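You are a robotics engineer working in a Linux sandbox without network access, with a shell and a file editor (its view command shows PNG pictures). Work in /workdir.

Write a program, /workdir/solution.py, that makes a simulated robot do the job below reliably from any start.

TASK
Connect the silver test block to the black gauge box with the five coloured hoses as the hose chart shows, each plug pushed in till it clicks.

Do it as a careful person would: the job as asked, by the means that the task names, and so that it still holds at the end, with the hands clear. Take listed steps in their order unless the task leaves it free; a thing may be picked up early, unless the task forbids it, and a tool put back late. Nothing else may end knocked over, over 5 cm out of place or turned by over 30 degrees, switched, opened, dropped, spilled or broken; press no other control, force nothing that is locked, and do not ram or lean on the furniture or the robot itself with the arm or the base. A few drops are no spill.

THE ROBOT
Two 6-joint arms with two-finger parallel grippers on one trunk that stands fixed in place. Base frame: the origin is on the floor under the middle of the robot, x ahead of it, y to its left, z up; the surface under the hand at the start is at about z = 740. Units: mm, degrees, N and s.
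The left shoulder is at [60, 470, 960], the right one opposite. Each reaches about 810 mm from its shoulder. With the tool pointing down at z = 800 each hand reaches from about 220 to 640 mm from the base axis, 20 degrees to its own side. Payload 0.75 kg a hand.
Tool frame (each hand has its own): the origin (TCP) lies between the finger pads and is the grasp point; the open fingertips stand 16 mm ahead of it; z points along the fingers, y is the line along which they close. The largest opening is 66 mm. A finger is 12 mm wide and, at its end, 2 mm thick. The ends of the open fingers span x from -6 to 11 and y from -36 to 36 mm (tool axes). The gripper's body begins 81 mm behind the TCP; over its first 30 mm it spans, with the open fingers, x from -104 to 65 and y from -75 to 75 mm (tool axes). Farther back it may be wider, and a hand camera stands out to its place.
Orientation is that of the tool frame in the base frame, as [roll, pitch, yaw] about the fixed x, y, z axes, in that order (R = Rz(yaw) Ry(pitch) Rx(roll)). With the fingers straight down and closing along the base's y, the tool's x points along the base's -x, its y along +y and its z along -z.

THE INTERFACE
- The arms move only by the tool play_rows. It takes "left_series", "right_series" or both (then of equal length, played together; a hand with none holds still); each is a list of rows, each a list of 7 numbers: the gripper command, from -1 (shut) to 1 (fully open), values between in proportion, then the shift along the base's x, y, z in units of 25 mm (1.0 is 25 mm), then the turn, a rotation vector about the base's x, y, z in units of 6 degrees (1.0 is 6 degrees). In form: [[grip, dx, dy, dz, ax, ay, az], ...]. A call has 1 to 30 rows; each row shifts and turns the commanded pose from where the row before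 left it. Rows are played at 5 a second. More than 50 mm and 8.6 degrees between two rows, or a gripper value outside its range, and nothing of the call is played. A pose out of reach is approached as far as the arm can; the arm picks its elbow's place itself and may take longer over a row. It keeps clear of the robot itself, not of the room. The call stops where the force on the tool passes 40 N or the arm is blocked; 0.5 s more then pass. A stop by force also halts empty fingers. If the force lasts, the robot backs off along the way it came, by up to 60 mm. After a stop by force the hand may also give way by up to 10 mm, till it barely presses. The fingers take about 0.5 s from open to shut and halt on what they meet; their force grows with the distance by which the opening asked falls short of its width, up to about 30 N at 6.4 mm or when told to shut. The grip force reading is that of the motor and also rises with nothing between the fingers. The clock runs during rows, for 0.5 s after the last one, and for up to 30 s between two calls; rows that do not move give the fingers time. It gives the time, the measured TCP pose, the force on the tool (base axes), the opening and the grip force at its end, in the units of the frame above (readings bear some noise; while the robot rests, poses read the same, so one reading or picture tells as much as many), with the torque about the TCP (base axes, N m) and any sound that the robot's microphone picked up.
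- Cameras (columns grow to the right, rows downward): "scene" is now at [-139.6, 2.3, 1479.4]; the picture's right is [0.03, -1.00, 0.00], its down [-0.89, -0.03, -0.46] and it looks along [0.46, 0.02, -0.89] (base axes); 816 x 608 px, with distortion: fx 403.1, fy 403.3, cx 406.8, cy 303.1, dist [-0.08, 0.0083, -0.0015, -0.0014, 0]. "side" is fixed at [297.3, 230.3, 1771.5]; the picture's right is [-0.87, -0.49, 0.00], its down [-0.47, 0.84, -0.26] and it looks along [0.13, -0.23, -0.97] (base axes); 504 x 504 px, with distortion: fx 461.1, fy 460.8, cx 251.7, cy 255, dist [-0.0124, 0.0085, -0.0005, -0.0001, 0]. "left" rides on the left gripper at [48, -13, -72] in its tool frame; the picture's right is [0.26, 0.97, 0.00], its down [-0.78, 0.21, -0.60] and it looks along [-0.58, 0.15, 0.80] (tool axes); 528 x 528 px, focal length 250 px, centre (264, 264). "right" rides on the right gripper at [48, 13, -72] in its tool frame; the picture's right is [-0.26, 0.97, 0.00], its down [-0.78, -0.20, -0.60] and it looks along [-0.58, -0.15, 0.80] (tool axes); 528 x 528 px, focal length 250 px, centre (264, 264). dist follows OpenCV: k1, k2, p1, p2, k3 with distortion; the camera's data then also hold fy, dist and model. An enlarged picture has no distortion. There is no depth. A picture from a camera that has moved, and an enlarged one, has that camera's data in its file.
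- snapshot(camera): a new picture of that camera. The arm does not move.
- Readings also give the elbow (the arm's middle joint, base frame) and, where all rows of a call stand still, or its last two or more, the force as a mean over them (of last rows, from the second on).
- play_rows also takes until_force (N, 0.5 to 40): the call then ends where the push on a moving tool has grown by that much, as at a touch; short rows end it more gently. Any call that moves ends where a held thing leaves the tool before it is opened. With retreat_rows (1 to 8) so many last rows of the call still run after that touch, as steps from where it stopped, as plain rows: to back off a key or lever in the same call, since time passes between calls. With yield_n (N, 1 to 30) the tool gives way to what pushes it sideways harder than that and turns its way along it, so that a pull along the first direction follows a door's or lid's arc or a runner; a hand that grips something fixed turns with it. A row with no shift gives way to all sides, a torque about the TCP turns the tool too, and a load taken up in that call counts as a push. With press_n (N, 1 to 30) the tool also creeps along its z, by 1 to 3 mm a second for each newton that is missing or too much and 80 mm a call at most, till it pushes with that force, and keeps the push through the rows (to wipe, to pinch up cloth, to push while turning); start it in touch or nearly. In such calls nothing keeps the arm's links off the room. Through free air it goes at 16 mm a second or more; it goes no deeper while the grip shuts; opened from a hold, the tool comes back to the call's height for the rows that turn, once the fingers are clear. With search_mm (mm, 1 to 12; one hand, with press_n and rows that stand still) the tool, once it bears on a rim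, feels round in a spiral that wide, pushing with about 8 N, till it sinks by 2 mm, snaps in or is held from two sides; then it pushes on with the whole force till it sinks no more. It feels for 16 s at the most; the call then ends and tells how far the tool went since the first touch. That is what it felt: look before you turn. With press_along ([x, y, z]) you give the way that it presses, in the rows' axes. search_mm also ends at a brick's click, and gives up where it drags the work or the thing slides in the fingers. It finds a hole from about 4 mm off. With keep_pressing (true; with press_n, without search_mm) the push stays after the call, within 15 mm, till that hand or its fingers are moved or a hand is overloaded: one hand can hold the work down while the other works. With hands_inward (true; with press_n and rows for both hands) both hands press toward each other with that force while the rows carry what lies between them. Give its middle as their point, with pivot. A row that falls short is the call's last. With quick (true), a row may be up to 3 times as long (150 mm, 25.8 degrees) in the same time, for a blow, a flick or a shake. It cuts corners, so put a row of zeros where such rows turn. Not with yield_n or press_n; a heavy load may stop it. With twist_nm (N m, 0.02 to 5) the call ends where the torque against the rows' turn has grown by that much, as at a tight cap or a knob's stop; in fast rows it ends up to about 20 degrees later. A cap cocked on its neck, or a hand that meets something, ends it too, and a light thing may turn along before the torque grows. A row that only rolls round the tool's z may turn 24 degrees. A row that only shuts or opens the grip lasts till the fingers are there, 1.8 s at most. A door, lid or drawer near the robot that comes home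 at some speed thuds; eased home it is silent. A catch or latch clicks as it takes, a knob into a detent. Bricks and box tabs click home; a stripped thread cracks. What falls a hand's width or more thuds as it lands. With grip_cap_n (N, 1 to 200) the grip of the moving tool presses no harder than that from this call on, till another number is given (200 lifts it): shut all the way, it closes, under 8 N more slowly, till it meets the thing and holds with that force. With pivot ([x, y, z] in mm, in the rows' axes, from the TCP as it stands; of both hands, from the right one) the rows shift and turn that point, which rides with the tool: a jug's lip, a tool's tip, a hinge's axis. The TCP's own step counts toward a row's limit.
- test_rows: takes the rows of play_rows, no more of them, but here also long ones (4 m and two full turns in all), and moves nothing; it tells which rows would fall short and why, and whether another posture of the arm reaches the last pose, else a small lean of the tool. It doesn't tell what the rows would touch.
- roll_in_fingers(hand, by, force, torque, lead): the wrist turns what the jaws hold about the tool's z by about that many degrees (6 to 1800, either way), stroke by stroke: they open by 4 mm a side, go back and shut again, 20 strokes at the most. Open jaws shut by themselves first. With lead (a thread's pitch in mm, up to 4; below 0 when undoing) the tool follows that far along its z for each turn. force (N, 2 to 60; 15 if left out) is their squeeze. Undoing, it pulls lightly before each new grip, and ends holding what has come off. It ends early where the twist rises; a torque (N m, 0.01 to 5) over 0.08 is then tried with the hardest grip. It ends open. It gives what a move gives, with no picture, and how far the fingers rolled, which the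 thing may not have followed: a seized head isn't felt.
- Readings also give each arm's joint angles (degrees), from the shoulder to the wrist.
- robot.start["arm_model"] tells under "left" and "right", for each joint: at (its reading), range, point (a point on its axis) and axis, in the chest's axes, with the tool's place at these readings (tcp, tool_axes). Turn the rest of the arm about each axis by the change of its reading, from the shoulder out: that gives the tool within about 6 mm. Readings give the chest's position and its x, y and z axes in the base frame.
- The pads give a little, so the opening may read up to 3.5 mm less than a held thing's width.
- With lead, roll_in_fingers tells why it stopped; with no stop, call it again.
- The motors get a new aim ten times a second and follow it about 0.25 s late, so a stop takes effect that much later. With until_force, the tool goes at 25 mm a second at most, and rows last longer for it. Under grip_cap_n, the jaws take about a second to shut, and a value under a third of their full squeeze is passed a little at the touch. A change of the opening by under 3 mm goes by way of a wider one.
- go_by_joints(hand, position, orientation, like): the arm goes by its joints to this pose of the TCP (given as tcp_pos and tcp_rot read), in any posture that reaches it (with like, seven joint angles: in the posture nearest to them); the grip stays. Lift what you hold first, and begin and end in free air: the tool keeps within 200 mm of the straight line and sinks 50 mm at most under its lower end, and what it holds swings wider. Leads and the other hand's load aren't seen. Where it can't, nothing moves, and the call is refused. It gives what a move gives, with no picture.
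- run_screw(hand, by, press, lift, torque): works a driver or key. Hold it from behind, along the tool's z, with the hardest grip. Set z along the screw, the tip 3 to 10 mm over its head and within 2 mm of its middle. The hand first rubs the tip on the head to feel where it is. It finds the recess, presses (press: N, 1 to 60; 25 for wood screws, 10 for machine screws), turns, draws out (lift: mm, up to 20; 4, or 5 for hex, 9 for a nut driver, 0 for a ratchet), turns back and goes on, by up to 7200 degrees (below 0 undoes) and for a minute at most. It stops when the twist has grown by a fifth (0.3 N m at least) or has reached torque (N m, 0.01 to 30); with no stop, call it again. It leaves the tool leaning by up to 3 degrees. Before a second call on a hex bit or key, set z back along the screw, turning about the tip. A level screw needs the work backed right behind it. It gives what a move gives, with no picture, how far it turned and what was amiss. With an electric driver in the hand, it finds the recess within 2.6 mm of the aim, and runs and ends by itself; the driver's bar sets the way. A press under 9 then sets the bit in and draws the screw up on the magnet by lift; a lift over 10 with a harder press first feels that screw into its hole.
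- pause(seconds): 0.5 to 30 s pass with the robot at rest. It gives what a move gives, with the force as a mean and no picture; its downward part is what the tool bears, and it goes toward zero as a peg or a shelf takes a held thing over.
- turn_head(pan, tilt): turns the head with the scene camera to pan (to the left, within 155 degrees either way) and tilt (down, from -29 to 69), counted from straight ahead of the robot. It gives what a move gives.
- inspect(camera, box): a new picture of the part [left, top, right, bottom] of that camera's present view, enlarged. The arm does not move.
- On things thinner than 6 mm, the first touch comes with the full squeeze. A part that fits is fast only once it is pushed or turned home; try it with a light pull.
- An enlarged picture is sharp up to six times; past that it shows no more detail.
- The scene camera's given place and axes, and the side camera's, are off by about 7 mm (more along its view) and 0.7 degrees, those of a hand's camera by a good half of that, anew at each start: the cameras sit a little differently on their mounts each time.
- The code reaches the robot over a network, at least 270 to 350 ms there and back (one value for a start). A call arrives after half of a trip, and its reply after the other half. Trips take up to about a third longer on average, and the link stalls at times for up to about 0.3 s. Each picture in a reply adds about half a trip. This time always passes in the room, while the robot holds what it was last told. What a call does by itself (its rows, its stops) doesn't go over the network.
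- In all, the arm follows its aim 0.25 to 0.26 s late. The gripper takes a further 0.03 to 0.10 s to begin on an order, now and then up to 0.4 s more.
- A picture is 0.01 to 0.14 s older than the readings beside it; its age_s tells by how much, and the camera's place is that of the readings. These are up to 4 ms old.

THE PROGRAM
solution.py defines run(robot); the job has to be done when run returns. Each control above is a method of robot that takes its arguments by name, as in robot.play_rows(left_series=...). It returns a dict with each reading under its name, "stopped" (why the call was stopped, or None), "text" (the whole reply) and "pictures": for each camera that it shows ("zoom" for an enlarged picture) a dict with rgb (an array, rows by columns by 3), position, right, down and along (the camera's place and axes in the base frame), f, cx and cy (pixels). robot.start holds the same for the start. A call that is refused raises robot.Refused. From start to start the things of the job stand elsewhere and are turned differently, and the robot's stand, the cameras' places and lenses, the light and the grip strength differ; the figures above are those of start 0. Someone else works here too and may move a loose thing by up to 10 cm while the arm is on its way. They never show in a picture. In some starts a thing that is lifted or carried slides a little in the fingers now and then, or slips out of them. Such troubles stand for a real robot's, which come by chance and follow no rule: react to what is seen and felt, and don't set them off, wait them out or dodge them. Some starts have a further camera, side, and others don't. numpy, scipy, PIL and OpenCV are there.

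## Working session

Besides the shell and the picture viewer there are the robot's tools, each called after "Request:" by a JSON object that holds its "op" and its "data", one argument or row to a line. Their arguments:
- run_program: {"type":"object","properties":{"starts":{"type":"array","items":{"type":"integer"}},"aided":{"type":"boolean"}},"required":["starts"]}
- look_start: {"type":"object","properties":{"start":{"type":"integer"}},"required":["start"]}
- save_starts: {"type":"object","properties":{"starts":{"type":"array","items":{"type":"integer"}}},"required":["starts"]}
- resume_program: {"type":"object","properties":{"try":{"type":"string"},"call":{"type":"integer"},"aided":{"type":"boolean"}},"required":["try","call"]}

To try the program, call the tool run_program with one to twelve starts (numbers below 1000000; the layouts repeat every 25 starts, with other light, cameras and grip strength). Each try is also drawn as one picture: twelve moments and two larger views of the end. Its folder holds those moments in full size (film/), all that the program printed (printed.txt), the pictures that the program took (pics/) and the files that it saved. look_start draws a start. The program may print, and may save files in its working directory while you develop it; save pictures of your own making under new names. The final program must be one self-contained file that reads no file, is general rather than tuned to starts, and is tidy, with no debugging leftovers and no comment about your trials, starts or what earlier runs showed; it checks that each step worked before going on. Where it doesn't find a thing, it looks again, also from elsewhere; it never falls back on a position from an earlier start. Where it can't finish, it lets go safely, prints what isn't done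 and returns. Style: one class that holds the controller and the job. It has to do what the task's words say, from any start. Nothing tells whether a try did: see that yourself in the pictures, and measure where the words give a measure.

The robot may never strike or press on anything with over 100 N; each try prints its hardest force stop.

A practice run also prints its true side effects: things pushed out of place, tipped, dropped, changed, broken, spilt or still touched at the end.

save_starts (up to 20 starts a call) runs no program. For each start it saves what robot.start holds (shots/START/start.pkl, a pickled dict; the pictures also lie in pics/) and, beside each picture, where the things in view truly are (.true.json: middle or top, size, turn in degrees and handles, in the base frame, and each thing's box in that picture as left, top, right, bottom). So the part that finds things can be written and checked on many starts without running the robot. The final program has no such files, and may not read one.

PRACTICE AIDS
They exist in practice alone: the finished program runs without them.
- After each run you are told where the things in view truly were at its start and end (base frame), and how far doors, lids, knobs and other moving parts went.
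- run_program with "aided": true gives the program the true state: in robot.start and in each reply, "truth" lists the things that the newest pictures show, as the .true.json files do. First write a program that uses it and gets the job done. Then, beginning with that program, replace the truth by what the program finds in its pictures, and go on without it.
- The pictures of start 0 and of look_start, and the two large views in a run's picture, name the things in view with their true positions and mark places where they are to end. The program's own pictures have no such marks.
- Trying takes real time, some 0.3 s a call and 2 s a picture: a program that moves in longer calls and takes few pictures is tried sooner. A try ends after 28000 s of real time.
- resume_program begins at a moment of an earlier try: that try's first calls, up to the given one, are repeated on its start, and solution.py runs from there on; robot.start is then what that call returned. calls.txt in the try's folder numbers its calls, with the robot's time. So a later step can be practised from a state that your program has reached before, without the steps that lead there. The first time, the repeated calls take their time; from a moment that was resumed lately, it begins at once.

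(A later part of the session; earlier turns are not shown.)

```bash
cd /workdir && cat src/c_vis.py
```

```text
# ---------------------------------------------------------------- pictures

def log_colours(rgb):
    """Red and blue against green, and the brightness, all as logarithms."""
    logs = np.log(np.maximum(cv2.GaussianBlur(rgb, (0, 0), 1.0) - np.float32([0, 2, 11]), 8))
    return np.dstack([logs[..., 0] - logs[..., 1], logs[..., 2] - logs[..., 1], logs[..., 1]])


def mat_colour(picture):
    """The colour of the green mat, which all other colours of that camera are measured from."""
    tones = log_colours(picture["rgb"].astype(np.float32))[::2, ::2].reshape(-1, 3)
    red, blue, light = tones.T
    tones = tones[(red + blue < -0.25) & (red < -0.02) & (blue < -0.1) & (light > 3.8)]
    mat = np.median(tones, 0)
    for _ in range(3):
        near = tones[np.linalg.norm(tones[:, :2] - mat[:2], axis=1) < 0.08]
        mat = np.r_[np.median(near[:, :2], 0), np.percentile(near[:, 2], 70)]
    return mat.astype(np.float32)


def make_view(picture, mat):
    rgb = picture["rgb"].astype(np.float32)
    axes = np.transpose([picture["right"], picture["down"], picture["along"]])
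    return SimpleNamespace(
        rgb=rgb, tones=log_colours(rgb) - mat, clear=np.ones(rgb.shape[:2], np.float32),
        pos=np.array(picture["position"], float), axes=Rotation.from_matrix(axes).as_matrix(),
        f=picture["f"], centre=np.array([picture["cx"], picture["cy"]]) - 0.5)


def likeness(tones, colour):
    red, blue, light = tones[..., 0], tones[..., 1], tones[..., 2]
    if colour == "red":
        return ramp(red, 0.45, 0.8) * ramp(blue, -0.35, -0.2)
    if colour == "yellow":
        return ramp(-blue, 0.33, 0.65) * ramp(red, 0.85, 0.65) * ramp(red, -0.2, 0)
    if colour == "green":
        return ramp(-0.8 * red - 0.6 * blue, 0.06, 0.26) * ramp(red, 0, -0.08)
    if colour == "blue":
        return ramp(0.83 * blue - 0.55 * red, 0.3, 0.52)
    if colour == "brass":
        return np.clip(-blue / 0.35, -1, 2.5)
    neutral = ramp(np.hypot(red - 0.15, blue - 0.15), 0.17, 0.1)
    return neutral * (ramp(light, 0.15, 0.45) if colour == "bright" else ramp(light, -0.45, 0.05))


def project(view, points):
    seen = (points - view.pos) @ view.axes
    return seen[..., :2] / np.maximum(seen[..., 2:], 1) * view.f + view.centre


def sample(image, pixels):
    pixels = pixels.astype(np.float32)
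    return cv2.remap(image, pixels[..., 0], pixels[..., 1], cv2.INTER_LINEAR)


def disc(radius):
    return cv2.getStructuringElement(cv2.MORPH_ELLIPSE, (2 * round(radius) + 1,) * 2)


def frame_round(view, points, square=False):
    """The box of a camera's plain view that holds these points."""
    pixels = project(view, np.array(points, float))
    size = np.array(view.rgb.shape[1::-1])
    span = np.minimum(np.full(2, max(*np.ptp(pixels, axis=0), 88)) if square else np.ptp(pixels, axis=0), size)
    low = np.clip((pixels.min(0) + pixels.max(0) - span) / 2, 0, size - span)
    return [int(v) for v in np.r_[low, low.astype(int) + span.astype(int)]]


def hide(view, corners):
    """Marks what the convex body with these corners covers."""
    hull = cv2.convexHull(np.round(project(view, corners)).astype(np.int32))
    cv2.fillConvexPoly(view.clear, hull, 0)


# ---------------------------------------------------------------- top views of the bench

def top_view(views, height, corner=MAP_CORNER, size=MAP_SIZE, axes=np.eye(3), origin=np.zeros(3)):
    """Colours on a level plane, indexed by x and y; axes and origin place the views' frame."""
    cells = lattice(np.arange(size[0]) + corner[0], np.arange(size[1]) + corner[1], [height])
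    cells = ((cells - origin) @ axes).reshape(*size, 3)
    tones = np.zeros((*size, 3), np.float32)
    for view in views:
        pixels = project(view, cells)
        seen = sample(view.clear, pixels) > 0.99
        tones[seen] = sample(view.tones, pixels)[seen]
    return tones


def read_map(image, cells):
    return ndimage.map_coordinates(image, np.moveaxis(cells, -1, 0), order=1)


def box_marks(hand):
    """Height, colour, place from the middle socket and weight of what marks out a box."""
    row = np.c_[np.zeros(5), SOCKET_PITCH[hand] * np.arange(-2, 3)]
    circle = heading(range(0, 360, 30))[:, :2, 0]

    def rings(middles, radius):
        return (middles[:, None] + radius * circle).reshape(-1, 2)

    marks = [(SOCKET_Z, "brass", rings(row, 7), 0.3), (SOCKET_Z, "brass", rings(row, 14), -0.3)]
    if hand == "right":
        dials = row + DIAL[:2]
        return marks + [(SOCKET_Z + DIAL[2], "bright", rings(dials, 18), 1),
                        (SOCKET_Z + DIAL[2], "bright", rings(dials, 28), -1)]
    return marks + [(BENCH + 66, "blue", lattice([55, 67], range(-72, 73, 6)), 1),
                    (BENCH + 66, "blue", lattice([49, 73], range(-72, 73, 6)), -0.6),
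                    (BENCH + 66, "blue", lattice([57, 65], [-86, -80, 80, 86]), -0.5),
                    (BENCH + 66, "blue", lattice([57, 65], [-72, -67, 67, 72]), 0.5),
                    (BENCH + 66, "white", lattice([25, 35, 45], range(-120, 121, 20)), 0.3)]


def find_box(views, hand):
    """The middle socket and the axes of the box that this hand serves, or None."""
    marks = box_marks(hand)
    planes = {height: top_view(views, height) for height, *_ in marks}
    layers = [(likeness(planes[height], colour), spots, weight / len(spots))
              for height, colour, spots, weight in marks]
    coarse = [cv2.GaussianBlur(image, (0, 0), 2)[::3, ::3] for image, *_ in layers]
    best = (-np.inf,)
    for yaw in range(-45, 46, 3):
        total = 0
        for image, (_, spots, weight) in zip(coarse, layers):
            kernel = np.zeros((121, 121), np.float32)
            np.add.at(kernel, tuple(np.round(spots @ heading(yaw)[:2, :2].T / 3 + 60).astype(int).T), weight)
            total = total + cv2.filter2D(image, -1, kernel, borderType=cv2.BORDER_CONSTANT)
        best = max(best, (total.max(), *3 * np.array(np.unravel_index(total.argmax(), total.shape)), yaw))
    pose = np.array(best[1:], float)
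    for step in (1.5, 1.0, 0.5, 0.25):
        poses = pose + step * lattice(*[range(-2, 3)] * 3) * [1, 1, 0.6]
        rots = heading(-poses[:, 2])[:, :2, :2]
        total = sum(weight * read_map(image, spots @ rots + poses[:, None, :2]).sum(1)
                    for image, spots, weight in layers)
        pose = poses[total.argmax()]
    note("box", hand, pose[:2] + MAP_CORNER, pose[2], best[0], total.max())  #dbg
    if total.max() < 0.6:
        return None
    return SimpleNamespace(pos=np.r_[pose[:2] + MAP_CORNER, SOCKET_Z], axes=heading(pose[2]))


def thin_parts(image):
    return image - cv2.morphologyEx(image, cv2.MORPH_OPEN, disc(7))


def find_plugs(image, corner):
    """Thick blobs of one colour with a hose behind them, the most plug-like first."""
    thin = thin_parts(image)
    image = (image + cv2.morphologyEx(image, cv2.MORPH_CLOSE, disc(6))) / 2
    blurred = cv2.GaussianBlur(image, (0, 0), 5) - cv2.GaussianBlur(image, (0, 0), 16)
    peaks = np.argwhere((blurred == ndimage.maximum_filter(blurred, 13)) & (blurred > 0.3))
    yaws = np.arange(-180, 180, 5)
    rots = heading(-yaws)[:, :2, :2]
    core, flanks = lattice(range(-11, 12, 4), [-6, -2, 2, 6]), lattice(range(-11, 12, 4), [-12.5, 12.5])
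    ends = lattice([-18, 18], [-6, -3, 3, 6])
    behind = lattice(range(-30, -61, -6), np.linspace(-1, 1, 15))
    behind[:, 1] *= 0.55 * (-behind[:, 0] - 22)
    plugs = []
    for peak in sorted(peaks, key=lambda cell: -blurred[tuple(cell)])[:25]:
        middles = peak + lattice(*[range(-4, 5, 2)] * 2)

        def seen(spots, where=image):
            return read_map(where, (spots @ rots)[None] + middles[:, None, None])

        hose = seen(behind, thin).reshape(len(middles), len(yaws), -1, 15).max(-1).mean(-1)
        shape = seen(core).mean(-1) - 0.7 * seen(flanks).mean(-1) - 0.5 * seen(ends).mean(-1)
        score = shape + 0.4 * hose
        i, j = np.unravel_index(score.argmax(), score.shape)
        if shape[i, j] > 0.3:
            plugs.append(SimpleNamespace(pos=np.r_[middles[i] + corner, LYING_Z], yaw=float(yaws[j]),
                                         score=score[i, j], hose=hose[i, j]))
    return sorted(plugs, key=lambda plug: -plug.score)


def cell_of(places):
    """Map indices of places on the bench."""
    cells = np.clip(np.round(np.asarray(places)[..., :2] - MAP_CORNER), 0, np.array(MAP_SIZE) - 1)
    return tuple(np.moveaxis(cells.astype(int), -1, 0))


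def hull_of(cells):
    """The convex part of the map that these cells span."""
    return cv2.fillConvexPoly(np.zeros(MAP_SIZE, np.uint8), cv2.convexHull(cells[:, ::-1].astype(np.int32)), 1) > 0


def trace_hose(likely, hidden):
    """The longest course along what is seen of a hose, passing by the shortest gaps where it may lie hidden."""
    seen, hidden = likely[::2, ::2] > 0.45, hidden[::2, ::2]
    gap = ndimage.distance_transform_edt(~seen)
    cost = np.where(seen, 2 - likely[::2, ::2], np.where(hidden, np.minimum(3 + gap ** 2 / 2, 25), 80))
    worth = np.where(seen, 1, np.where(hidden, -0.2, -2)).ravel()
    index = np.arange(cost.size).reshape(cost.shape)
    links = [(index[:-1], index[1:], 1), (index[:, :-1], index[:, 1:], 1),
             (index[:-1, :-1], index[1:, 1:], 1.41), (index[1:, :-1], index[:-1, 1:], 1.41)]
    source, target = (np.concatenate([link[k].ravel() for link in links]) for k in (0, 1))
    length = np.concatenate([np.full(link[0].size, link[2]) for link in links])
    graph = sparse.csr_matrix((length * (cost.flat[source] + cost.flat[target]), (source, target)),
                              shape=(cost.size, cost.size))
    pieces = ndimage.label(gap < 6)[0] * seen
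    if not seen.any():
        return np.zeros((0, 2))
    end = np.flatnonzero(pieces == 1 + np.bincount(pieces.ravel())[1:].argmax())[0]
    for _ in range(3):
        total, before = dijkstra(graph, directed=False, indices=end, return_predecessors=True, limit=9000)
        gain, reached = np.zeros(cost.size), np.flatnonzero(np.isfinite(total))
        for cell in reached[np.argsort(total[reached])[1:]]:
            gain[cell] = gain[before[cell]] + worth[cell]
        end = gain.argmax()
    chain = [end]
    while before[chain[-1]] >= 0:
        chain.append(before[chain[-1]])
    course = 2.0 * np.transpose(np.unravel_index(chain, cost.shape)) + MAP_CORNER
    return ndimage.uniform_filter1d(course, 5, axis=0, mode="nearest")


def map_bench(views, boxes):
    """Where each colour lies on the open bench, what else stands there, what hides it, and what is bare."""
    tones = top_view(views, LYING_Z)
    bare = (np.hypot(tones[..., 0], tones[..., 1]) < 0.09) & tones.any(2)
    pieces = ndimage.label(cv2.morphologyEx(bare.astype(np.uint8), cv2.MORPH_OPEN, disc(6)))[0]
    mat = np.argwhere(np.isin(pieces, 1 + np.flatnonzero(np.bincount(pieces.ravel())[1:] > 5000)))
    bench = ndimage.binary_erosion(hull_of(mat), disc(2))
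    places = lattice(*map(range, MAP_SIZE)).reshape(*MAP_SIZE, 2) + MAP_CORNER
    free, roomy = np.ones(MAP_SIZE, bool), np.ones(MAP_SIZE, bool)
    for hand, box in boxes.items():
        depth, width = np.moveaxis((places - box.pos[:2]) @ box.axes[:2, :2], -1, 0)
        beyond = abs(width) - BOX_SIZE[hand][1] / 2
        free &= (depth < 125) | (beyond > 150)
        roomy &= (depth < -45) | (beyond > 150)
        corners = box.pos + lattice([-3, BOX_SIZE[hand][0]], np.array([-0.5, 0.5]) * BOX_SIZE[hand][1], [-36, 32]) @ box.axes.T
        eye = views[0].pos
        shadow = eye + (corners - eye) * (LYING_Z - eye[2]) / (corners[:, 2:] - eye[2])
        free &= ~ndimage.binary_dilation(hull_of(np.transpose(cell_of(np.vstack([shadow, corners])))), disc(3))
        free &= (depth < 0) | (beyond > 0)
    maps = {colour: likeness(tones, "bright" if colour == "white" else colour) * (bench & free) for colour in COLOURS}
    plugs = {colour: find_plugs(maps[colour], MAP_CORNER) for colour in COLOURS}
    things = bench & free & ~bare
    for plug in (plug for colour in COLOURS for plug in plugs[colour] if plug.score > 0.9 and plug.hose > 0.7):
        things &= ~hull_of(np.transpose(cell_of(plug.pos + lattice([-18, 18], [-10, 10], [0]) @ heading(plug.yaw).T)))
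    things = cv2.morphologyEx(things.astype(np.uint8), cv2.MORPH_OPEN, disc(11)) > 0
    return SimpleNamespace(maps=maps, plugs=plugs, things=things, hidden=free & ~(bench & bare), safe=bench & ~things,
                           roomy=roomy, bare=ndimage.binary_closing(bare, disc(1)))


# ---------------------------------------------------------------- fitting outlines in hand views
# An outline gives, for an eye in the thing's own axes, points on its visible edges, their
# tangents, and the way out of the thing (zero on edges that lie within its silhouette).

def plug_outline(eye):
    """The hexagon and the ferrule of a plug, x toward the pin."""
    along, rows = np.array([1.0, 0, 0]), []
    faces = heading(0, range(0, 360, 60))
    facing = [(face[:, 1] @ eye - 7.5) / np.linalg.norm(eye) for face in faces]
    for i, face in enumerate(faces):
        normal, across = face[:, 1], face[:, 2]
        shown = [facing[i] > 0.1, facing[(i + 1) % 6] > 0.1]
        if any(shown):
            outward = (normal + faces[(i + 1) % 6][:, 1]) * (not all(shown))
            rows += [(7.5 * normal + 4.33 * across + x * along, along, outward) for x in np.linspace(-11.5, 11.5, 15)]
        ends = {1: along, -1: 0 * along} if shown[0] else {-1: normal} if -0.45 < facing[i] < 0 else {}
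        for end, outward in ends.items():
            for w in np.linspace(-3.6, 3.6, 9):
                radius = np.hypot(7.5, w)
                rows.append((7.5 * normal + w * across + end * (HEXAGON - 0.55 * (radius - 7.5)) * along,
                             across - end * 0.55 * w / radius * along, outward))
    for x, radius, arc, count in ((-14.88, 5.95, 100, 25), (-15.88, 4.35, 70, 11), (-23.88, 4.4, 70, 13)):
        for face in heading(0, np.degrees(np.arctan2(eye[2], eye[1])) + np.linspace(-arc, arc, count)):
            rows.append((radius * face[:, 1] + x * along, face[:, 2], -face[:, 1] * (radius > 5)))
    return np.transpose(rows, (1, 0, 2))


def socket_outline(_eye):
    """The brass hexagon round a socket, x into the box."""
    faces = heading(0, range(0, 360, 60))
    return np.transpose([(radius * (0.866 * face[:, 1] + w * face[:, 2]), face[:, 2], out * face[:, 1])
                         for face in faces for radius, out, count in ((10.05, 1, 12), (5.0, -1, 6))
                         for w in np.linspace(-0.4, 0.4, count)], (1, 0, 2))


def finger_outline(eye):
    """The ends of both fingers when fully open, tool axes."""
    rows = []
    near = np.sign(eye[1])
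    for side, tip, skew, front, slope, back in ((near, 32.43, -0.08, -3.41, 0.08, 8.18),
                                                (-near, 33.48, -0.16, -1.19, 0.21, 8.32)):
        for start, way, outward, steps in (
                ([0, side * tip, FINGER_TIP], [1, side * skew, 0], [0, -side, 1], np.linspace(-3.5, 3.5, 8)),
                ([front, side * 33, FINGER_TIP], [-slope, 0, -1], [-1, -side, 0], np.linspace(3, 28, 14)),
                ([back, side * 35, FINGER_TIP], [0.21, side * 0.4, -1], [1, 0, 1], np.linspace(2, 22, 14))):
            rows += [(start + step * np.array(way), way, outward) for step in steps]
    return np.transpose(np.array(rows, float), (1, 0, 2))


def finger_points(opening, side):
    """Points all over one finger, tool axes."""
    return np.array([[x, side * y, FINGER_TIP - up] for up in range(0, 71, 7)
                     for x in np.linspace(-3.5 - 0.38 * up, 8.5 + 0.21 * up, 3)
                     for y in (opening / 2 + 0.2 + 0.09 * up, opening / 2 + 2.5 + 0.4 * up)])


def hand_points(opening):
    """Points of both fingers and of the gripper's body, tool axes."""
    return np.vstack([finger_points(opening, 1), finger_points(opening, -1),
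                      lattice([-20, 20], [-75, 75], [-81]), lattice([-104, 65], [-22, 22], [-81])])


def drawn(view, outline, pos, axes):
    """An outline's points, their pixels, their normals in the picture, and which are on the rim."""
    points, tangents, outward = outline(axes.T @ (view.pos - pos))
    pixels = project(view, points @ axes.T + pos)
    tangents = unit(project(view, (points + 0.1 * tangents) @ axes.T + pos) - pixels)
    normals = np.c_[-tangents[:, 1], tangents[:, 0]]
    side = np.sum((project(view, (points + 0.1 * outward) @ axes.T + pos) - pixels) * normals, 1)
    return points, pixels, normals * np.where(side < 0, -1, 1)[:, None], outward.any(1)


def find_edges(view, mask, pixels, normals, rim, span, trust):
    """The best edge within span pixels of each point, and how sure it is; trust if off the mask's."""
    offsets = np.arange(-span - 5, span + 6.0)
    lines = pixels[:, None] + offsets[:, None] * normals[:, None]
    sideways = (normals[:, ::-1] * [1, -1])[:, None]
    profile = np.mean([sample(view.rgb, lines + k * sideways) for k in (-3, -1.5, 0, 1.5, 3)], 0)
    inside = np.mean([sample(mask, lines + k * sideways) for k in (-2, 0, 2)], 0)
    clear = ndimage.minimum_filter1d(sample(view.clear, lines), 9, axis=1)
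    slope = np.linalg.norm(ndimage.gaussian_filter1d(profile, 1.0, axis=1, order=1, mode="nearest"), axis=2)
    within, beyond = ((np.roll(inside, 3 * k, 1) + np.roll(inside, 4 * k, 1)) / 2 for k in (1, -1))
    fitting = np.where(rim[:, None], np.clip(1.5 * (within - beyond), trust, 1), 1)
    peak = (slope >= np.roll(slope, 1, 1)) & (slope >= np.roll(slope, -1, 1)) & (abs(offsets) <= span)
    sure = slope / (slope + 1.5) * fitting * peak * clear
    i = np.arange(len(pixels))
    j = np.clip((sure * (1 - 0.5 * (offsets / (span + 6)) ** 2)).argmax(1), 1, len(offsets) - 2)
    a, b, c = slope[i, j - 1], slope[i, j], slope[i, j + 1]
    shift = offsets[j] + np.clip(0.5 * (a - c) / np.minimum(a - 2 * b + c, -1e-6), -0.5, 0.5)
    return pixels + shift[:, None] * normals, sure[i, j]


def places_round(view, pos, reach, depths):
    """A grid of places across the line of sight to pos."""
    steps = np.arange(-reach, reach + 0.1, 1.0)
    return pos + lattice(steps, steps, depths) @ (turn_onto(view.axes[:, 2], unit(pos - view.pos)) @ view.axes).T


def best_overlap(view, outline, mask, pos, axes, reach, depths=(-6, 0, 6)):
    """The place within reach of pos where the outline's rim best encloses the mask."""
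    points, _, normals, rim = drawn(view, outline, pos, axes)
    places = places_round(view, pos, reach, depths)
    pixels = project(view, places[:, None] + points[rim] @ axes.T)
    margin = normals[rim] * 1.1 * view.f / ((pos - view.pos) @ view.axes[:, 2])
    inner, outer = pixels - margin, pixels + margin
    step = np.clip(sample(mask, inner) - sample(mask, outer), -1, 1)
    return places[(step * sample(view.clear, inner) * sample(view.clear, outer)).sum(1).argmax()]


def edge_maps(view, blur):
    """For each of twelve directions, how near each pixel is to an edge that faces that way."""
    smooth = cv2.GaussianBlur(view.rgb, (0, 0), 1.3)
    by_row, by_column = np.gradient(smooth, axis=(0, 1))
    xx, xy, yy = ((a * b).sum(2) for a, b in ((by_column, by_column), (by_column, by_row), (by_row, by_row)))
    maps = []
    for angle in np.radians(range(0, 360, 30)):
        power = np.maximum(2 * ((xx - yy) * np.cos(angle) + 2 * xy * np.sin(angle)) - xx - yy, 0).astype(np.float32)
        maps.append(cv2.GaussianBlur(cv2.dilate(power / (power + 1.5), disc(blur)), (0, 0), blur) * view.clear)
    return np.array(maps)


def fit(view, outline, mask, pos, axes, spread, reach=0, spans=(1.6, 1.0, 0.6, 0.35, 0.25), trust=0.0):
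    """Fits an outline to the picture; spread is how far off (mm, degrees) pos and axes may be."""
    prior = 1 / np.r_[spread[:3], np.radians(spread[3:])] ** 2
    first_pos, first_axes = pos, axes
    if reach:
        pos = best_overlap(view, outline, mask, pos, axes, reach)
    scale = view.f / ((pos - view.pos) @ view.axes[:, 2])
    for span in np.maximum(np.round(scale * np.array(spans)), 3):
        points, pixels, normals, rim = drawn(view, outline, pos, axes)
        edges, sure = find_edges(view, mask, pixels, normals, rim, span, trust)

        def misses(change):
            moved = points @ (axes @ turn(change[3:])).T + pos + first_axes @ change[:3]
            return np.sum((project(view, moved) - edges) * normals, 1)

        for _ in range(5):
            miss = misses(np.zeros(6))
            jacobian = np.transpose([(misses(1e-4 * e) - miss) / 1e-4 for e in np.eye(6)])
            weight = 0.3 * sure / (max(0.5, span / 6) ** 2 + miss ** 2)
            strayed = np.r_[first_axes.T @ (pos - first_pos), turn_between(np.eye(3), first_axes.T @ axes)]
            normal = jacobian.T @ (jacobian * weight[:, None]) + np.diag(prior)
            change = -np.linalg.solve(normal, jacobian.T @ (weight * miss) + prior * strayed)
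            pos, axes = pos + first_axes @ change[:3], axes @ turn(change[3:])
    support = sure / (1 + (misses(np.zeros(6)) / 0.8) ** 2)
    shown = sample(view.clear, pixels[None]).mean()
    return SimpleNamespace(pos=pos, axes=axes, shown=shown, quality=support.mean() / max(shown, 0.3),
                           points=points, support=support, sd=np.sqrt(np.diag(np.linalg.inv(normal))),  #dbg
                           )


def fit_fingers(view):
    """Where the open fingers seem to be, in a view whose background is brighter than they are."""
    light = np.log(cv2.GaussianBlur(view.rgb.mean(2), (0, 0), 1) + 5)
    dark = np.percentile(light[len(light) // 2:], 20)
    mask = ramp(light, dark + 0.55, dark + 0.25)
    pos = best_overlap(view, finger_outline, mask, np.zeros(3), np.eye(3), 15, range(-20, 21, 2))
    return fit(view, finger_outline, mask, pos, np.eye(3), [6, 6, 6, 0.3, 0.3, 0.3])


def fit_plug(view, colour, pos, axes):
    return fit(view, plug_outline, likeness(view.tones, colour), pos, axes, [4, 4, 4, 10, 6, 6],
               spans=(0.8, 0.5, 0.35, 0.25), trust=0.5)


def seek_plug(view, colour, pos, axes, reach, yaws, tilts, depth=8):
    """The best fit of a plug within reach and depth of pos, turned from axes by these angles and at any roll."""
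    keep(view, colour, pos, axes, reach, yaws, tilts)  #dbg
    edges = edge_maps(view, 0.3 * view.f / np.linalg.norm(pos - view.pos))
    places = places_round(view, pos, reach, range(-depth, depth + 1, 4))
    tinted = sample(likeness(view.tones, colour),
                    project(view, places[:, None] + lattice([-9, -3, 3, 9], [-3, 3], [3]) @ axes.T)).mean(1)
    places = places[(tinted >= 0.5 * tinted.max()) | (np.linalg.norm(places - pos, axis=1) < 5)]
    seen = ((places - view.pos) @ view.axes).astype(np.float32)
    starts = []
    for turned in axes @ Rotation.from_euler("ZYX", lattice(yaws, tilts, range(0, 60, 12)), degrees=True).as_matrix():
        points, _, normals, _ = (part[::2] for part in drawn(view, plug_outline, pos, turned))
        direction = np.round(np.arctan2(normals[:, 1], normals[:, 0]) * 12 / np.pi).astype(int) % 12
        x, y, z = seen.T[:, :, None] + (points @ turned.T @ view.axes).T[:, None].astype(np.float32)
        column, row = (np.clip(u * view.f / z + centre + 0.5, 0, size - 1).astype(int)
                       for u, centre, size in zip((x, y), view.centre, edges.shape[:0:-1]))
        scores = edges[direction, row, column].mean(1)
        starts.append((scores.max(), places[scores.argmax()], turned))
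    starts.sort(key=lambda start: -start[0])
    return max((fit_plug(view, colour, *start[1:]) for start in starts[:6]), key=lambda found: found.quality)


def find_row(view, pitch, pos, axes):
    """Middle and direction of a row of five sockets that is known to within some cm and degrees; or None."""
    radius = 8 * view.f / np.linalg.norm(pos - view.pos)
    brass = cv2.morphologyEx(np.clip(likeness(view.tones, "brass"), -0.2, 0.8), cv2.MORPH_CLOSE, disc(0.8 * radius))
    blobs = cv2.GaussianBlur(brass, (0, 0), 0.6 * radius) - cv2.GaussianBlur(brass, (0, 0), 1.4 * radius)
    blobs = np.tanh(np.maximum(blobs, 0) / 0.3) * view.clear
    marks, weights = pitch * np.arange(-2, 2.1, 0.5), np.resize([1 / 5, -1 / 4], 9)
    best = np.zeros(5)
    for step, reach in ((4.0, 11), (1.5, 4), (0.5, 4)):
        places = best[:3] + step * lattice(*[range(-reach, reach + 1)] * 3)
        choices = []
        for angles in best[3:] + 0.6 * step * lattice(*[range(-4, 5)] * 2):
            row = np.outer(marks, axes @ heading(*angles)[:, 1])
            scores = sample(blobs, project(view, pos + places[:, None] + row)) @ weights
            scores -= 0.02 * (np.sum(places ** 2, 1) / 30 ** 2 + np.sum(angles ** 2) / 6 ** 2)
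            choices.append((scores.max(), *places[scores.argmax()], *angles))
        score, best = max(choices)[0], np.array(max(choices)[1:])
    note("row", score, best)  #dbg
    return (pos + best[:3], axes @ heading(*best[3:])[:, 1]) if score > 0.3 else None


def find_dial(view, pos, axes):
    """The middle of a dial's face that is known to within two cm; or None."""
    light = cv2.GaussianBlur(view.tones[..., 2], (0, 0), 1.5)
    circle = heading(range(0, 360, 10))[..., 0] @ axes.T
    for step, reach in ((2.0, 10), (0.7, 4)):
        places = pos + step * lattice(*[range(-reach, reach + 1)] * 2, range(-7, 8)) @ axes.T
        inner, outer = (project(view, places[:, None] + radius * circle) for radius in (22.5 - step / 2, 25 + step / 2))
        contrast = np.clip(sample(light, inner) - sample(light, outer), -0.6, 0.6)
        scores = (contrast * sample(view.clear, inner) * sample(view.clear, outer)).mean(1)
        pos = places[scores.argmax()]
    note("dial", pos, scores.max())  #dbg
    return pos if scores.max() > 0.35 else None
```

```bash
cd /workdir && sed -n 1,480p src/d_job.py
```

```text
# ---------------------------------------------------------------- the job

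class HoseJob:
    """Moves the arms, looks, and connects one hose after the other."""

    def __init__(self, robot):
        self.robot = robot
        start = robot.start
        chest = np.array(start["chest position"])
        self.arms = {hand: make_arm(start["arm_model"][hand], chest) for hand in HANDS}
        self.pose, self.joints, self.clicks = {}, {}, 0
        self.read(start)
        self.aim = dict(self.joints)            # where the motors are pulling each joint
        self.opening = dict.fromkeys(HANDS, FULL_OPENING)
        self.mat, self.camera = {}, {}
        for hand in HANDS:
            pos, axes = self.pose[hand]
            camera = self.camera[hand] = make_view(start["pictures"][hand], 0)
            camera.pos, camera.axes = axes.T @ (camera.pos - pos), axes.T @ camera.axes
            camera.listed_pos = camera.pos
        self.skew = {hand: np.eye(3) for hand in HANDS}         # true tool axes within the read ones
        self.offset = {hand: np.zeros(3) for hand in HANDS}     # a hand's places less the survey's
        self.boxes, self.held, self.latched = {}, {}, set()
        self.setbacks = Counter()
        self.misses, self.fumbles = Counter(), Counter()        # failed grasps of each plug, and of its hose

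    # ------------------------------------------------------------ moving

    def read(self, reply):
        self.reply = reply
        self.listen(reply)
        for hand, arm in self.arms.items():
            self.pose[hand] = (np.array(reply[f"{hand}_tcp_pos"]),
                               Rotation.from_euler("xyz", reply[f"{hand}_tcp_rot"], degrees=True).as_matrix())
            self.joints[hand] = inverse(arm, *self.pose[hand], np.radians(reply[f"{hand}_joint angles"])[arm.used])

    def listen(self, reply):
        self.clicks += any(word in str(reply.get("heard")) for word in ("snap", "click"))

    def row(self, hand, before, after):
        return [float(v) for v in (2 * self.opening[hand] / FULL_OPENING - 1, *(after[0] - before[0]) / 25,
                                   *np.degrees(turn_between(before[1], after[1])) / 6)]

    def play(self, paths, rest=1):
        """Leads each hand's aim through its poses; False if the arms were stopped or fell short."""
        paths = {hand: path + path[-1:] * rest for hand, path in paths.items()}
        rows = {hand: [self.row(hand, *pair) for pair in zip(path, path[1:])] for hand, path in paths.items()}
        for first in range(0, max(map(len, rows.values())), 30):
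            self.read(self.robot.play_rows(**{f"{hand}_series": rows[hand][first:first + 30] for hand in rows}))
            if self.reply["stopped"]:
                note("STOPPED", self.reply["stopped"])  #dbg
                self.aim.update({hand: self.joints[hand] for hand in paths})
            if "out of reach" in self.reply["text"]: note("SHORT", [k + str(v) for k, v in self.reply.items() if "out of reach" in k])  #dbg
            if self.reply["stopped"] or "out of reach" in self.reply["text"]:
                return False
        return True

    def aimed(self, hand, aim=None):
        return forward(self.arms[hand], self.aim[hand] if aim is None else aim)[:2]

    def settle_aim(self, hand, aim, ways):
        """After a free move, a joint that has turned trails its aim by its friction band."""
        joints = self.joints[hand]
        self.aim[hand] = joints + np.where(ways != 0, PLAY * ways, np.clip(aim - joints, -PLAY, PLAY))

    def line(self, hand, joints, goal, count):
        """Joint angles along a straight move that starts and ends gently."""
        arm = self.arms[hand]
        pos, axes, _ = forward(arm, joints)
        short = turn_between(axes, goal[1])
        for swing in (short, short - 2 * np.pi * unit(short)):
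            path = [joints]
            for part in np.linspace(0, 1, count + 1)[1:]:
                part = (part + part * part * (3 - 2 * part)) / 2
                place = pos + part * (goal[0] - pos)
                path.append(inverse(arm, place, leaned(arm, place, turn(part * swing) @ axes), path[-1]))
            if abs(path[-1][5]) < arm.range[5, 1] + np.radians(15):
                break
        return list(np.clip(path[1:], *(arm.range + np.radians([1.5, -1.5])).T))

    def move(self, *stages, step=30.0):
        """Moves the hands through free air; each stage gives a pose for every hand that moves."""
        tracks = {hand: [self.joints[hand]] for hand in stages[0]}
        for stage in stages:
            count = 1
            for hand, (pos, axes) in stage.items():
                now = self.aimed(hand, tracks[hand][-1])
                swing = np.degrees(np.linalg.norm(turn_between(now[1], axes)))
                count = max(count, np.linalg.norm(pos - now[0]) / step, swing / (5.5 if swing < 110 else 3.0))
            for hand, goal in stage.items():
                tracks[hand] += self.line(hand, tracks[hand][-1], goal, int(np.ceil(count)))
        aims, ways = {}, {}
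        for hand, track in tracks.items():
            lead = np.clip(self.aim[hand] - track[0], -PLAY, PLAY)
            aims[hand], ways[hand] = [self.aim[hand]], np.zeros(6)
            for i, (before, after) in enumerate(zip(track, track[1:])):
                turning = abs(after - before) * len(track) > np.radians(0.15)
                ways[hand] = np.where(turning, np.sign(after - before), ways[hand])
                wanted = np.where(ways[hand] != 0, PLAY * ways[hand], lead)
                if i == 0:
                    lead = wanted
                    aims[hand].append(before + lead)
                lead = lead + np.clip(wanted - lead, -0.5 * PLAY, 0.5 * PLAY) if i < len(track) - 2 else wanted
                aims[hand].append(after + lead)
        arrived = self.play(self.thinned({hand: [self.aimed(hand, aim) for aim in aims[hand]] for hand in aims}))
        if self.reply["stopped"]:
            return False
        for hand in aims:
            self.settle_aim(hand, aims[hand][-1], ways[hand])
            note("  move", hand, stages[-1][hand][0], "err", self.pose[hand][0] - stages[-1][hand][0], np.degrees(turn_between(stages[-1][hand][1], self.pose[hand][1])))  #dbg
        return arrived or (len(stages) > 1 and self.move(*stages[1:], step=step))

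    @staticmethod
    def thinned(paths):
        """The same paths, with more poses where a step is too long for one row."""
        result = {hand: path[:1] for hand, path in paths.items()}
        for i in range(1, len(next(iter(paths.values())))):
            steps = {hand: (path[i][0] - path[i - 1][0], turn_between(path[i - 1][1], path[i][1]))
                     for hand, path in paths.items()}
            count = int(max(max(np.linalg.norm(shift) / 48, np.degrees(np.linalg.norm(swing)) / 8.3)
                            for shift, swing in steps.values())) + 1
            for hand, (shift, swing) in steps.items():
                pos, axes = paths[hand][i - 1]
                result[hand] += [(pos + shift * k / count, turn(swing * k / count) @ axes) for k in range(1, count + 1)]
        return result

    def joint_step(self, hand, shift):
        """The joints' part in a short shift; rather than raise the shoulder, the tool tilts."""
        jacobian = forward(self.arms[hand], self.joints[hand])[2] * np.c_[[1, 1, 1, 40, 40, 40]]
        change = np.linalg.lstsq(jacobian, np.r_[shift, 0, 0, 0], rcond=1e-3)[0]
        if change[1] < 0:
            change = np.linalg.lstsq(jacobian * [1, 0, 1, 1, 1, 1], np.r_[shift, 0, 0, 0], rcond=1e-3)[0]
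        return change

    def step_aim(self, hand, change):
        """The aims that turn the joints by change against their friction, and the ways they turn."""
        joints = self.joints[hand]
        ways = np.sign(change) * (abs(change) > np.radians(0.03))
        return np.where(ways != 0, joints + change + PLAY * ways, self.aim[hand]), ways

    def glide(self, hand, goal):
        """A short, exact shift through free air."""
        shift = goal - self.pose[hand][0]
        aim, ways = self.step_aim(hand, self.joint_step(hand, shift))
        if self.pull_joints({hand: aim}, int(np.linalg.norm(shift) / 3) + 1):
            self.settle_aim(hand, aim, ways)
        note("  glide", hand, shift @ self.boxes[hand].axes, "err", (self.pose[hand][0] - goal) @ self.boxes[hand].axes, ways.astype(int))  #dbg

    def pull_joints(self, aims, rows=1):
        """Sets the motors' aims outright, as is needed to push with a known force."""
        paths = {hand: [self.aimed(hand, step) for step in np.linspace(self.aim[hand], aim, rows + 1)]
                 for hand, aim in aims.items()}
        arrived = self.play(self.thinned(paths))
        if arrived:
            self.aim.update(aims)
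        return arrived

    def relax(self, hands):
        self.pull_joints({hand: self.joints[hand] for hand in hands})

    def touch(self, hand, way, most):
        """Moves the fingertips by short steps till they meet something; False if they do not."""
        for _ in range(int(most / 2.5)):
            start = self.pose[hand][0]
            self.glide(hand, start + 2.5 * way)
            if (self.pose[hand][0] - start) @ way < 1.2:
                return True
        return False

    def load(self, hand, force):
        """How far each motor's aim has to lead its joint for the tool to push with this force."""
        return forward(self.arms[hand], self.joints[hand])[2][:3].T @ force / 1000 / STIFFNESS

    def swing(self, hand, arc, angle):
        """Leads the hand to this angle on an arc, or till its wrist is nearly straight; False if far short."""
        arm, tangent = self.arms[hand], np.cross(arc.axis, arc.radius)
        mm, ahead = np.degrees(1 / np.linalg.norm(tangent)), None
        for _ in range(20):
            now = self.pose[hand][0] - arc.pivot
            done = np.degrees(np.arctan2(now @ tangent, now @ arc.radius))
            arc.force += 0 if ahead is None else 0.3 * (ahead - done) / mm
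            note("swing", hand, done, arc.force, now - turn(arc.axis * np.radians(done)) @ arc.radius, self.reply[hand + "_ft_force"], self.reply[hand + "_finger_gap"])  #dbg
            straight = done > 0.65 * angle > 0 and self.joints[hand][4] < np.radians(18)
            if straight or (angle - done if angle else done) < 3 * mm or abs(arc.force) > 22:
                break
            ahead = done + np.clip(angle - done, -6 * mm, 8 * mm)
            # The tool tips no farther than the thing has, or it would lever the loaded finger off it.
            rot, tipping = (turn(arc.axis * np.radians(part)) for part in (ahead, min(done, ahead)))
            goal = arc.pivot + rot @ arc.radius
            joints = inverse(arm, goal, leaned(arm, goal, tipping @ arc.upright), self.joints[hand])
            lead = self.load(hand, arc.force * rot @ unit(tangent) - 3 * UP) + PLAY * np.sign(joints - self.joints[hand])
            if not self.pull_joints({hand: joints + lead}, 2) and self.reply["stopped"]:
                break
        return done > 0.65 * angle and self.reply[f"{hand}_finger_gap"] > 3

    def grip(self, hands, opening):
        self.opening.update(dict.fromkeys(hands, opening))
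        self.play({hand: [self.pose[hand]] for hand in hands}, rest=4)

    def in_reach(self, hand, pos, axes):
        """Whether the hand can go there, also with its aim leading it by some mm."""
        reply = self.robot.test_rows(**{f"{hand}_series": [self.row(hand, self.pose[hand], (pos - [3, 0, 8], axes))]})
        return "every row is in reach" in reply["text"]

    def park(self, hands=HANDS):
        """Takes the hands up and out of the scene camera's view."""
        self.move({hand: (np.r_[self.pose[hand][0][:2], max(self.pose[hand][0][2], BENCH + 150)], self.pose[hand][1])
                   for hand in hands},
                  {hand: (np.array([300, 470 * SIDE[hand], 980]), tool_axes(45 * SIDE[hand])) for hand in hands},
                  step=38)

    # ------------------------------------------------------------ looking

    def picture(self, camera, box=None):
        reply = self.robot.inspect(camera=camera, box=box) if box else self.robot.snapshot(camera=camera)
        self.listen(reply)
        return reply["pictures"]["zoom" if box else camera]

    def look(self, hand, points=None):
        """A view of the hand's camera in tool axes, enlarged to these points."""
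        camera = self.camera[hand]
        view = make_view(self.picture(hand, None if points is None else frame_round(camera, points, True)),
                         self.mat[hand])
        axes = view.axes @ camera.axes.T
        self.pose[hand] = (view.pos - axes @ camera.listed_pos, axes)
        self.joints[hand] = inverse(self.arms[hand], *self.pose[hand], self.joints[hand])
        view.pos, view.axes = camera.pos, camera.axes
        return view

    def hide_fingers(self, view, hand):
        for side in (1, -1):
            hide(view, finger_points(self.reply[f"{hand}_finger_gap"], side))
        return view

    def calibrate(self):
        """Finds where each hand camera truly sits, from the dark fingers in the brightest of several pictures."""
        for x, y, yaw in ((350, 250, -45), (300, 400, 30), (280, 160, 0)):
            self.move({hand: (np.array([x, y * SIDE[hand], 900]), tool_axes(yaw * SIDE[hand], 25)) for hand in HANDS},
                      step=38)
            qualities = []
            for hand in HANDS:
                picture, camera = self.picture(hand), self.camera[hand]
                self.mat.setdefault(hand, mat_colour(picture))
                camera.rgb, camera.pos = np.maximum(camera.rgb, picture["rgb"]), camera.listed_pos
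                found = fit_fingers(camera)
                note("mount", hand, found.pos, found.quality, self.mat[hand]); shot(camera, found)  #dbg
                camera.pos = camera.listed_pos - found.pos
                qualities.append(found.quality)
            if min(qualities) > 0.7:
                break

    def survey(self):
        """Finds the boxes and maps the bench with the scene camera; False if a box is not found."""
        for pan, tilt in ((0, 52), (8, 47), (-8, 57)):
            if "scene" not in self.camera:
                self.read(self.robot.turn_head(pan=pan, tilt=tilt))
                self.camera["scene"] = make_view(self.picture("scene"), 0)
            pictures = [self.picture("scene", frame_round(self.camera["scene"],
                                                          lattice([190, 700], ys, [BENCH, BENCH + 70])))
                        for ys in ([480, -20], [20, -500])]
            self.mat.setdefault("scene", mat_colour(pictures[1]))
            views = [make_view(picture, self.mat["scene"]) for picture in pictures]
            boxes = {hand: find_box(views, hand) for hand in HANDS}
            if all(boxes.values()):
                self.boxes, self.views, self.bench = boxes, views, map_bench(views, boxes)
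                tones = top_view(views, SOCKET_Z)
                self.latched = {end for end in self.latched if self.in_socket(tones, *end)}
                return True
            del self.camera["scene"]
        return False

    def look_behind_stand(self):
        """Maps the bench anew, with the hand cameras for the near part that the robot's stand hides."""
        self.opening = dict.fromkeys(HANDS, FULL_OPENING)
        self.move({hand: (np.array([295, 200 * SIDE[hand], BENCH + 190]), tool_axes(0, -5)) for hand in HANDS})
        views = list(self.views)
        for hand in HANDS:
            view = self.hide_fingers(self.look(hand), hand)
            pos, axes = self.pose[hand][0] - self.offset[hand], self.true_axes(hand)
            view.pos, view.axes = pos + axes @ view.pos, axes @ view.axes
            hide(view, lattice([310, 900], [-800, 800], [LYING_Z]))
            hide(view, lattice([150, 400], [0, -300 * SIDE[hand]], [LYING_Z]))
            views.append(view)
        self.bench = map_bench(views, self.boxes)
        peeked(views)  #dbg

    def sight_sockets(self):
        """Relates each hand's readings to the survey, by the row of sockets that it serves."""
        hands = list(HANDS)
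        for back, height in ((40, 95), (10, 110), (70, 100)):
            if hands:
                self.move({hand: (box.pos + box.axes @ [-back, 0, height], tool_axes(yaw_of(box.axes[:, 0]), PITCH))
                           for hand, box in self.boxes.items() if hand in hands})
            for hand in list(hands):
                view, box = self.hide_fingers(self.look(hand), hand), self.boxes[hand]
                pos, axes = self.pose[hand]
                row = find_row(view, SOCKET_PITCH[hand], (box.pos - pos) @ axes, axes.T @ box.axes)
                if row:
                    self.skew[hand] = turn_onto(row[1], box.axes[:, 1] @ axes)
                    self.offset[hand] = pos + self.true_axes(hand) @ row[0] - box.pos
                    note("offset", hand, self.offset[hand])  #dbg
                    hands.remove(hand)

    def socket(self, hand, colour):
        """The socket that the chart gives to this hose, as surveyed."""
        box = self.boxes[hand]
        return box.pos + box.axes[:, 1] * SOCKET_PITCH[hand] * (2 - CHART[colour][HANDS.index(hand)])

    def in_socket(self, tones, colour, hand):
        body = lattice(range(-22, -5, 3), range(-6, 7, 2), [0]) @ self.boxes[hand].axes.T + self.socket(hand, colour)
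        seen = likeness(tones[cell_of(body)], colour).mean()
        if seen < 0.6: note("GONE", colour, hand, seen)  #dbg
        return seen > 0.42

    def open_ends(self, colour):
        return [hand for hand in HANDS if (colour, hand) not in self.latched]

    def under_box(self, colour, course):
        """If the course ends under the gauge box: how far behind its face the hose passes each end of it."""
        box, half, depths = self.boxes["right"], BOX_SIZE["right"][1] / 2, {}
        for hand in HANDS:
            beside = lattice(range(-60, 90), SIDE[hand] * (half + np.arange(5, 31, 5)), [0])
            seen = self.bench.maps[colour][cell_of(box.pos + beside @ box.axes.T)] > 0.5
            if seen.sum() > 8:
                depths[hand] = np.median(beside[seen, 0])
        tips = (course[[0, -1]] - box.pos[:2]) @ box.axes[:2, :2]
        at_box = np.any((tips[:, 0] > -25) & (abs(tips[:, 1]) < half + 25))
        return depths if at_box and max(depths.values(), default=-60) > -12 else {}

    def find_hose(self, colour):
        """Its course from left to right, its loose plugs by hand, and what lies on each part; or None."""
        maps, ends = self.bench.maps, self.open_ends(colour)
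        course = trace_hose(thin_parts(maps[colour]), self.bench.hidden)
        if len(course) < 25:
            return None
        tips = course[[0, -1]]
        leftness = tips[:, 1] if len(ends) == 2 else (SIDE[ends[0]] * distance(tips, self.socket(OTHER[ends[0]], colour)))
        course = course if leftness[0] > leftness[1] else course[::-1]
        best = {}
        for plug in self.bench.plugs[colour]:
            away = distance(course[[0, -1]], plug.pos)
            hand, rank = HANDS[away.argmin()], plug.score - 0.25 * (away.min() > 45)
            if hand in ends and rank > best.get(hand, (0.9,))[0]:
                best[hand] = rank, plug
        plugs = {hand: plug for hand, (_, plug) in best.items()}

        def lying_on(places, least):
            cells = cell_of(places)
            covered = {other: places[(maps[other][cells] > 0.5) & (maps[colour][cells] < 0.4)] for other in COLOURS}
            return {other: part for other, part in covered.items() if len(part) >= least}

        for plug in plugs.values():
            plug.near = lying_on(lattice(range(-10, 9, 2), range(-14, 15, 2)) @ heading(plug.yaw)[:2, :2].T
                                 + plug.pos[:2], 6)
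        hose = SimpleNamespace(course=course, plugs=plugs, under=lying_on(course[20:-20], 2), pinned={})
        if len(ends) == 2 and length_of(course) < HOSE_LENGTH - 40 and self.setbacks[colour] < 2:
            hose.pinned = self.under_box(colour, course)
        note("hose", colour, round(length_of(course)), list(hose.under), hose.pinned or "", [(h, p.pos[:2], p.yaw, round(p.score, 2), list(p.near)) for h, p in plugs.items()])  #dbg
        return hose

    def find_hoses(self):
        """The hoses that are not connected yet; for those with a plug missing, it looks again from above."""
        hoses = {colour: self.find_hose(colour) for colour in COLOURS if self.open_ends(colour)}
        unclear = [colour for colour, hose in hoses.items() if not hose or len(hose.plugs) < len(self.open_ends(colour))]
        if unclear:
            self.look_behind_stand()
            hoses.update({colour: self.find_hose(colour) or hoses[colour] for colour in unclear})
        return {colour: hose for colour, hose in hoses.items() if hose}

    # ------------------------------------------------------------ picking up

    def posture(self, hand, colour):
        """Pitch and roll of the tool at a socket: as upright as reach allows, with the wrist well bent."""
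        inward = self.boxes[hand].axes[:, 0]
        plug = self.socket(hand, colour) + self.offset[hand] - 15 * inward

        def cost(lean):
            fingers = tool_axes(yaw_of(inward), *lean)[:, 2]
            reach = plug - (WRIST + 10) * fingers - self.arms[hand].points[1]
            span = np.linalg.norm(reach)
            forearm = turn(unit(np.cross(UP, reach)) * np.arccos(min(span / ARM, 1))) @ unit(reach)
            bend = np.degrees(np.arccos(forearm @ fingers))
            return (((lean[0] - PITCH) / 6) ** 2 + (lean[1] / 18) ** 2 + (max(0, span - 530) / 12) ** 2
                    + (max(0, 30 - bend) / 3) ** 2)

        return min(lattice(np.arange(PITCH, 33, 2), range(-42, 43, 2)), key=cost)

    def collides(self, points, latched):
        """Whether any of these surveyed places is in a box, in one of these plugs or in some other thing."""
        height = points[:, 2] - BENCH
        margin = 2 + 0.1 * height
        for hand, box in self.boxes.items():
            depth, width, _ = ((points - box.pos) @ box.axes).T
            if np.any((depth > -margin) & (depth < BOX_SIZE[hand][0] + margin)
                      & (abs(width) < BOX_SIZE[hand][1] / 2 + margin) & (height < 70)):
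                return True
        return np.any(self.bench.things[cell_of(points)] & (height < 35)) or any(
            np.all(abs((points - self.socket(hand, colour)) @ self.boxes[hand].axes) < [42, 11, 12], 1).any()
            for colour, hand in latched)

    def grasps(self, hand, place, direction, pitch, latched):
        """Shift, axes and opening of the clear grasps of a surveyed plug or hose, the most upright first."""
        pitch = pitch + np.clip(np.degrees(np.arcsin(direction[2])), -10, 10)
        for twist, lean in lattice([0, -10, 10], [0, 8, 14, 20, 26, 32, -8, -14, -19, -24, -30]):
            axes = tool_axes(yaw_of(direction) + twist, pitch, lean * np.sign(direction[1]))
            if wrist_span(self.arms[hand], place + self.offset[hand] - axes @ IN_HAND, axes) > LONGEST_SPAN - 5:
                continue
            for opening in (GRASP_OPENING, NARROW_OPENING)[int(abs(lean) > 15):]:
                points = place + (hand_points(opening) - IN_HAND) @ axes.T
                lift = UP * max(0, BENCH - points[:, 2].min())
                if not self.collides(points + lift, latched):
                    yield lift - axes @ IN_HAND, axes, opening
                    break

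    def grasp_pose(self, hand, place, seen, direction, pitch):
        """The first clear grasp in reach of what the survey has at place and the hand has seen; or None."""
        for shift, axes, opening in self.grasps(hand, place, direction, pitch, self.latched):
            if self.in_reach(hand, seen + shift, axes):
                note("  grasp", hand, axes[:, 2], opening)  #dbg
                return SimpleNamespace(pos=seen + shift, axes=axes, opening=opening)
        return None

    def hover(self, places):
        """Takes hands, with their fingers apart, above surveyed places given with a yaw and a pitch."""
        self.opening.update(dict.fromkeys(places, GRASP_OPENING))
        above = {hand: (np.maximum(pos + self.offset[hand] - 15 * heading(yaw)[:, 0], [260, -np.inf, LYING_Z + 75]),
                        tool_axes(yaw, pitch)) for hand, (pos, yaw, pitch) in places.items()}
        return self.move({hand: (pos + 60 * UP, axes) for hand, (pos, axes) in above.items()}, above)

    def look_down(self, hand, place, reach):
        """A view of the bench round a place, and the corner and colours of its top view."""
        pos, axes = self.pose[hand]
        view = self.look(hand, (place + lattice([-reach, reach], [-reach, reach], [0]) - pos) @ axes)
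        pos, axes = self.pose[hand]
        corner = np.round(place[:2]) - 120
        return view, corner, top_view([self.hide_fingers(view, hand)], place[2], corner, (240, 240), axes, pos)

    def spot_plug(self, hand, colour, plug):
        """Measures a surveyed plug from the hand above it, and where the fingers can get down beside it."""
        guess, way = plug.pos + self.offset[hand], heading(plug.yaw)[:, 0]
        view, corner, tones = self.look_down(hand, guess, 55)
        blobs = [blob for blob in find_plugs(likeness(tones, colour), corner) if distance(blob.pos, guess) < 55]
        note("spot", hand, [(p.pos[:2] - guess[:2], p.yaw, round(p.score, 2), round(p.hose, 2)) for p in blobs])  #dbg
        for blob in blobs[:2]:
            yaws = [blob.yaw, blob.yaw + 180] + [plug.yaw] * int(abs(heading(blob.yaw)[:, 0] @ way) < 0.98)
            place = np.r_[blob.pos[:2], guess[2]]
            plug.seen = max((self.measure_plug(hand, colour, view, place, yaw, 28) for yaw in yaws),
                            key=lambda found: found.quality + 0.03 * found.axes[:, 0] @ way)
            if plug.seen.quality > 0.45:
                others = np.max([likeness(tones, other) for other in COLOURS if other != colour], 0)
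                rot = heading(yaw_of(plug.seen.axes[:, 0]))[:2, :2].T
                beside = lattice(range(-12, 9, 2), np.r_[-19:-7, 8:20])
                crowding = {ahead: (read_map(others, (beside + [ahead, 0]) @ rot + blob.pos[:2] - corner) > 0.5)
                            @ (20 - abs(beside[:, 1])) + ahead for ahead in (0, 12, 24)}
                plug.crowded = crowding[0] > 40
                plug.entry = min((ahead for ahead in crowding if not ahead or plug.crowded
                                  and self.plug_grasp(hand, plug, ahead)), key=crowding.get)
                if plug.crowded: note("CROWDED", hand, plug.entry, crowding)  #dbg
                return True
        return False

    def measure_plug(self, hand, colour, view, guess, yaw, depth=8):
        """Fits a lying plug whose place is known to within some mm, and to within depth along the view."""
        pos, axes = self.pose[hand]
        found = seek_plug(view, colour, (guess - pos) @ axes, axes.T @ heading(yaw), 8, range(-10, 11, 5),
                          [-6, 0, 6], depth)
        note("lying", hand, pos + axes @ found.pos, pos + axes @ found.pos - guess, "yaw", yaw_of(axes @ found.axes[:, 0]), "rel", found.pos, self.pitch_in_hand(found), "q", found.quality); shot(view, found)  #dbg
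        return SimpleNamespace(pos=pos + axes @ found.pos, axes=axes @ found.axes, quality=found.quality)

    def plug_grasp(self, hand, plug, ahead=0.0):
        way = plug.seen.axes[:, 0]
        return self.grasp_pose(hand, plug.pos + ahead * way, plug.seen.pos + ahead * way, way, plug.pitch)

    def look_again(self, hand, colour, plug):
        """Measures a lying plug anew, and returns how far it is from where it was seen last."""
        last = plug.seen
        view = self.look_down(hand, last.pos, 26)[0]
        plug.seen = self.measure_plug(hand, colour, view, last.pos, yaw_of(last.axes[:, 0]))
        return plug.seen.pos - last.pos
```

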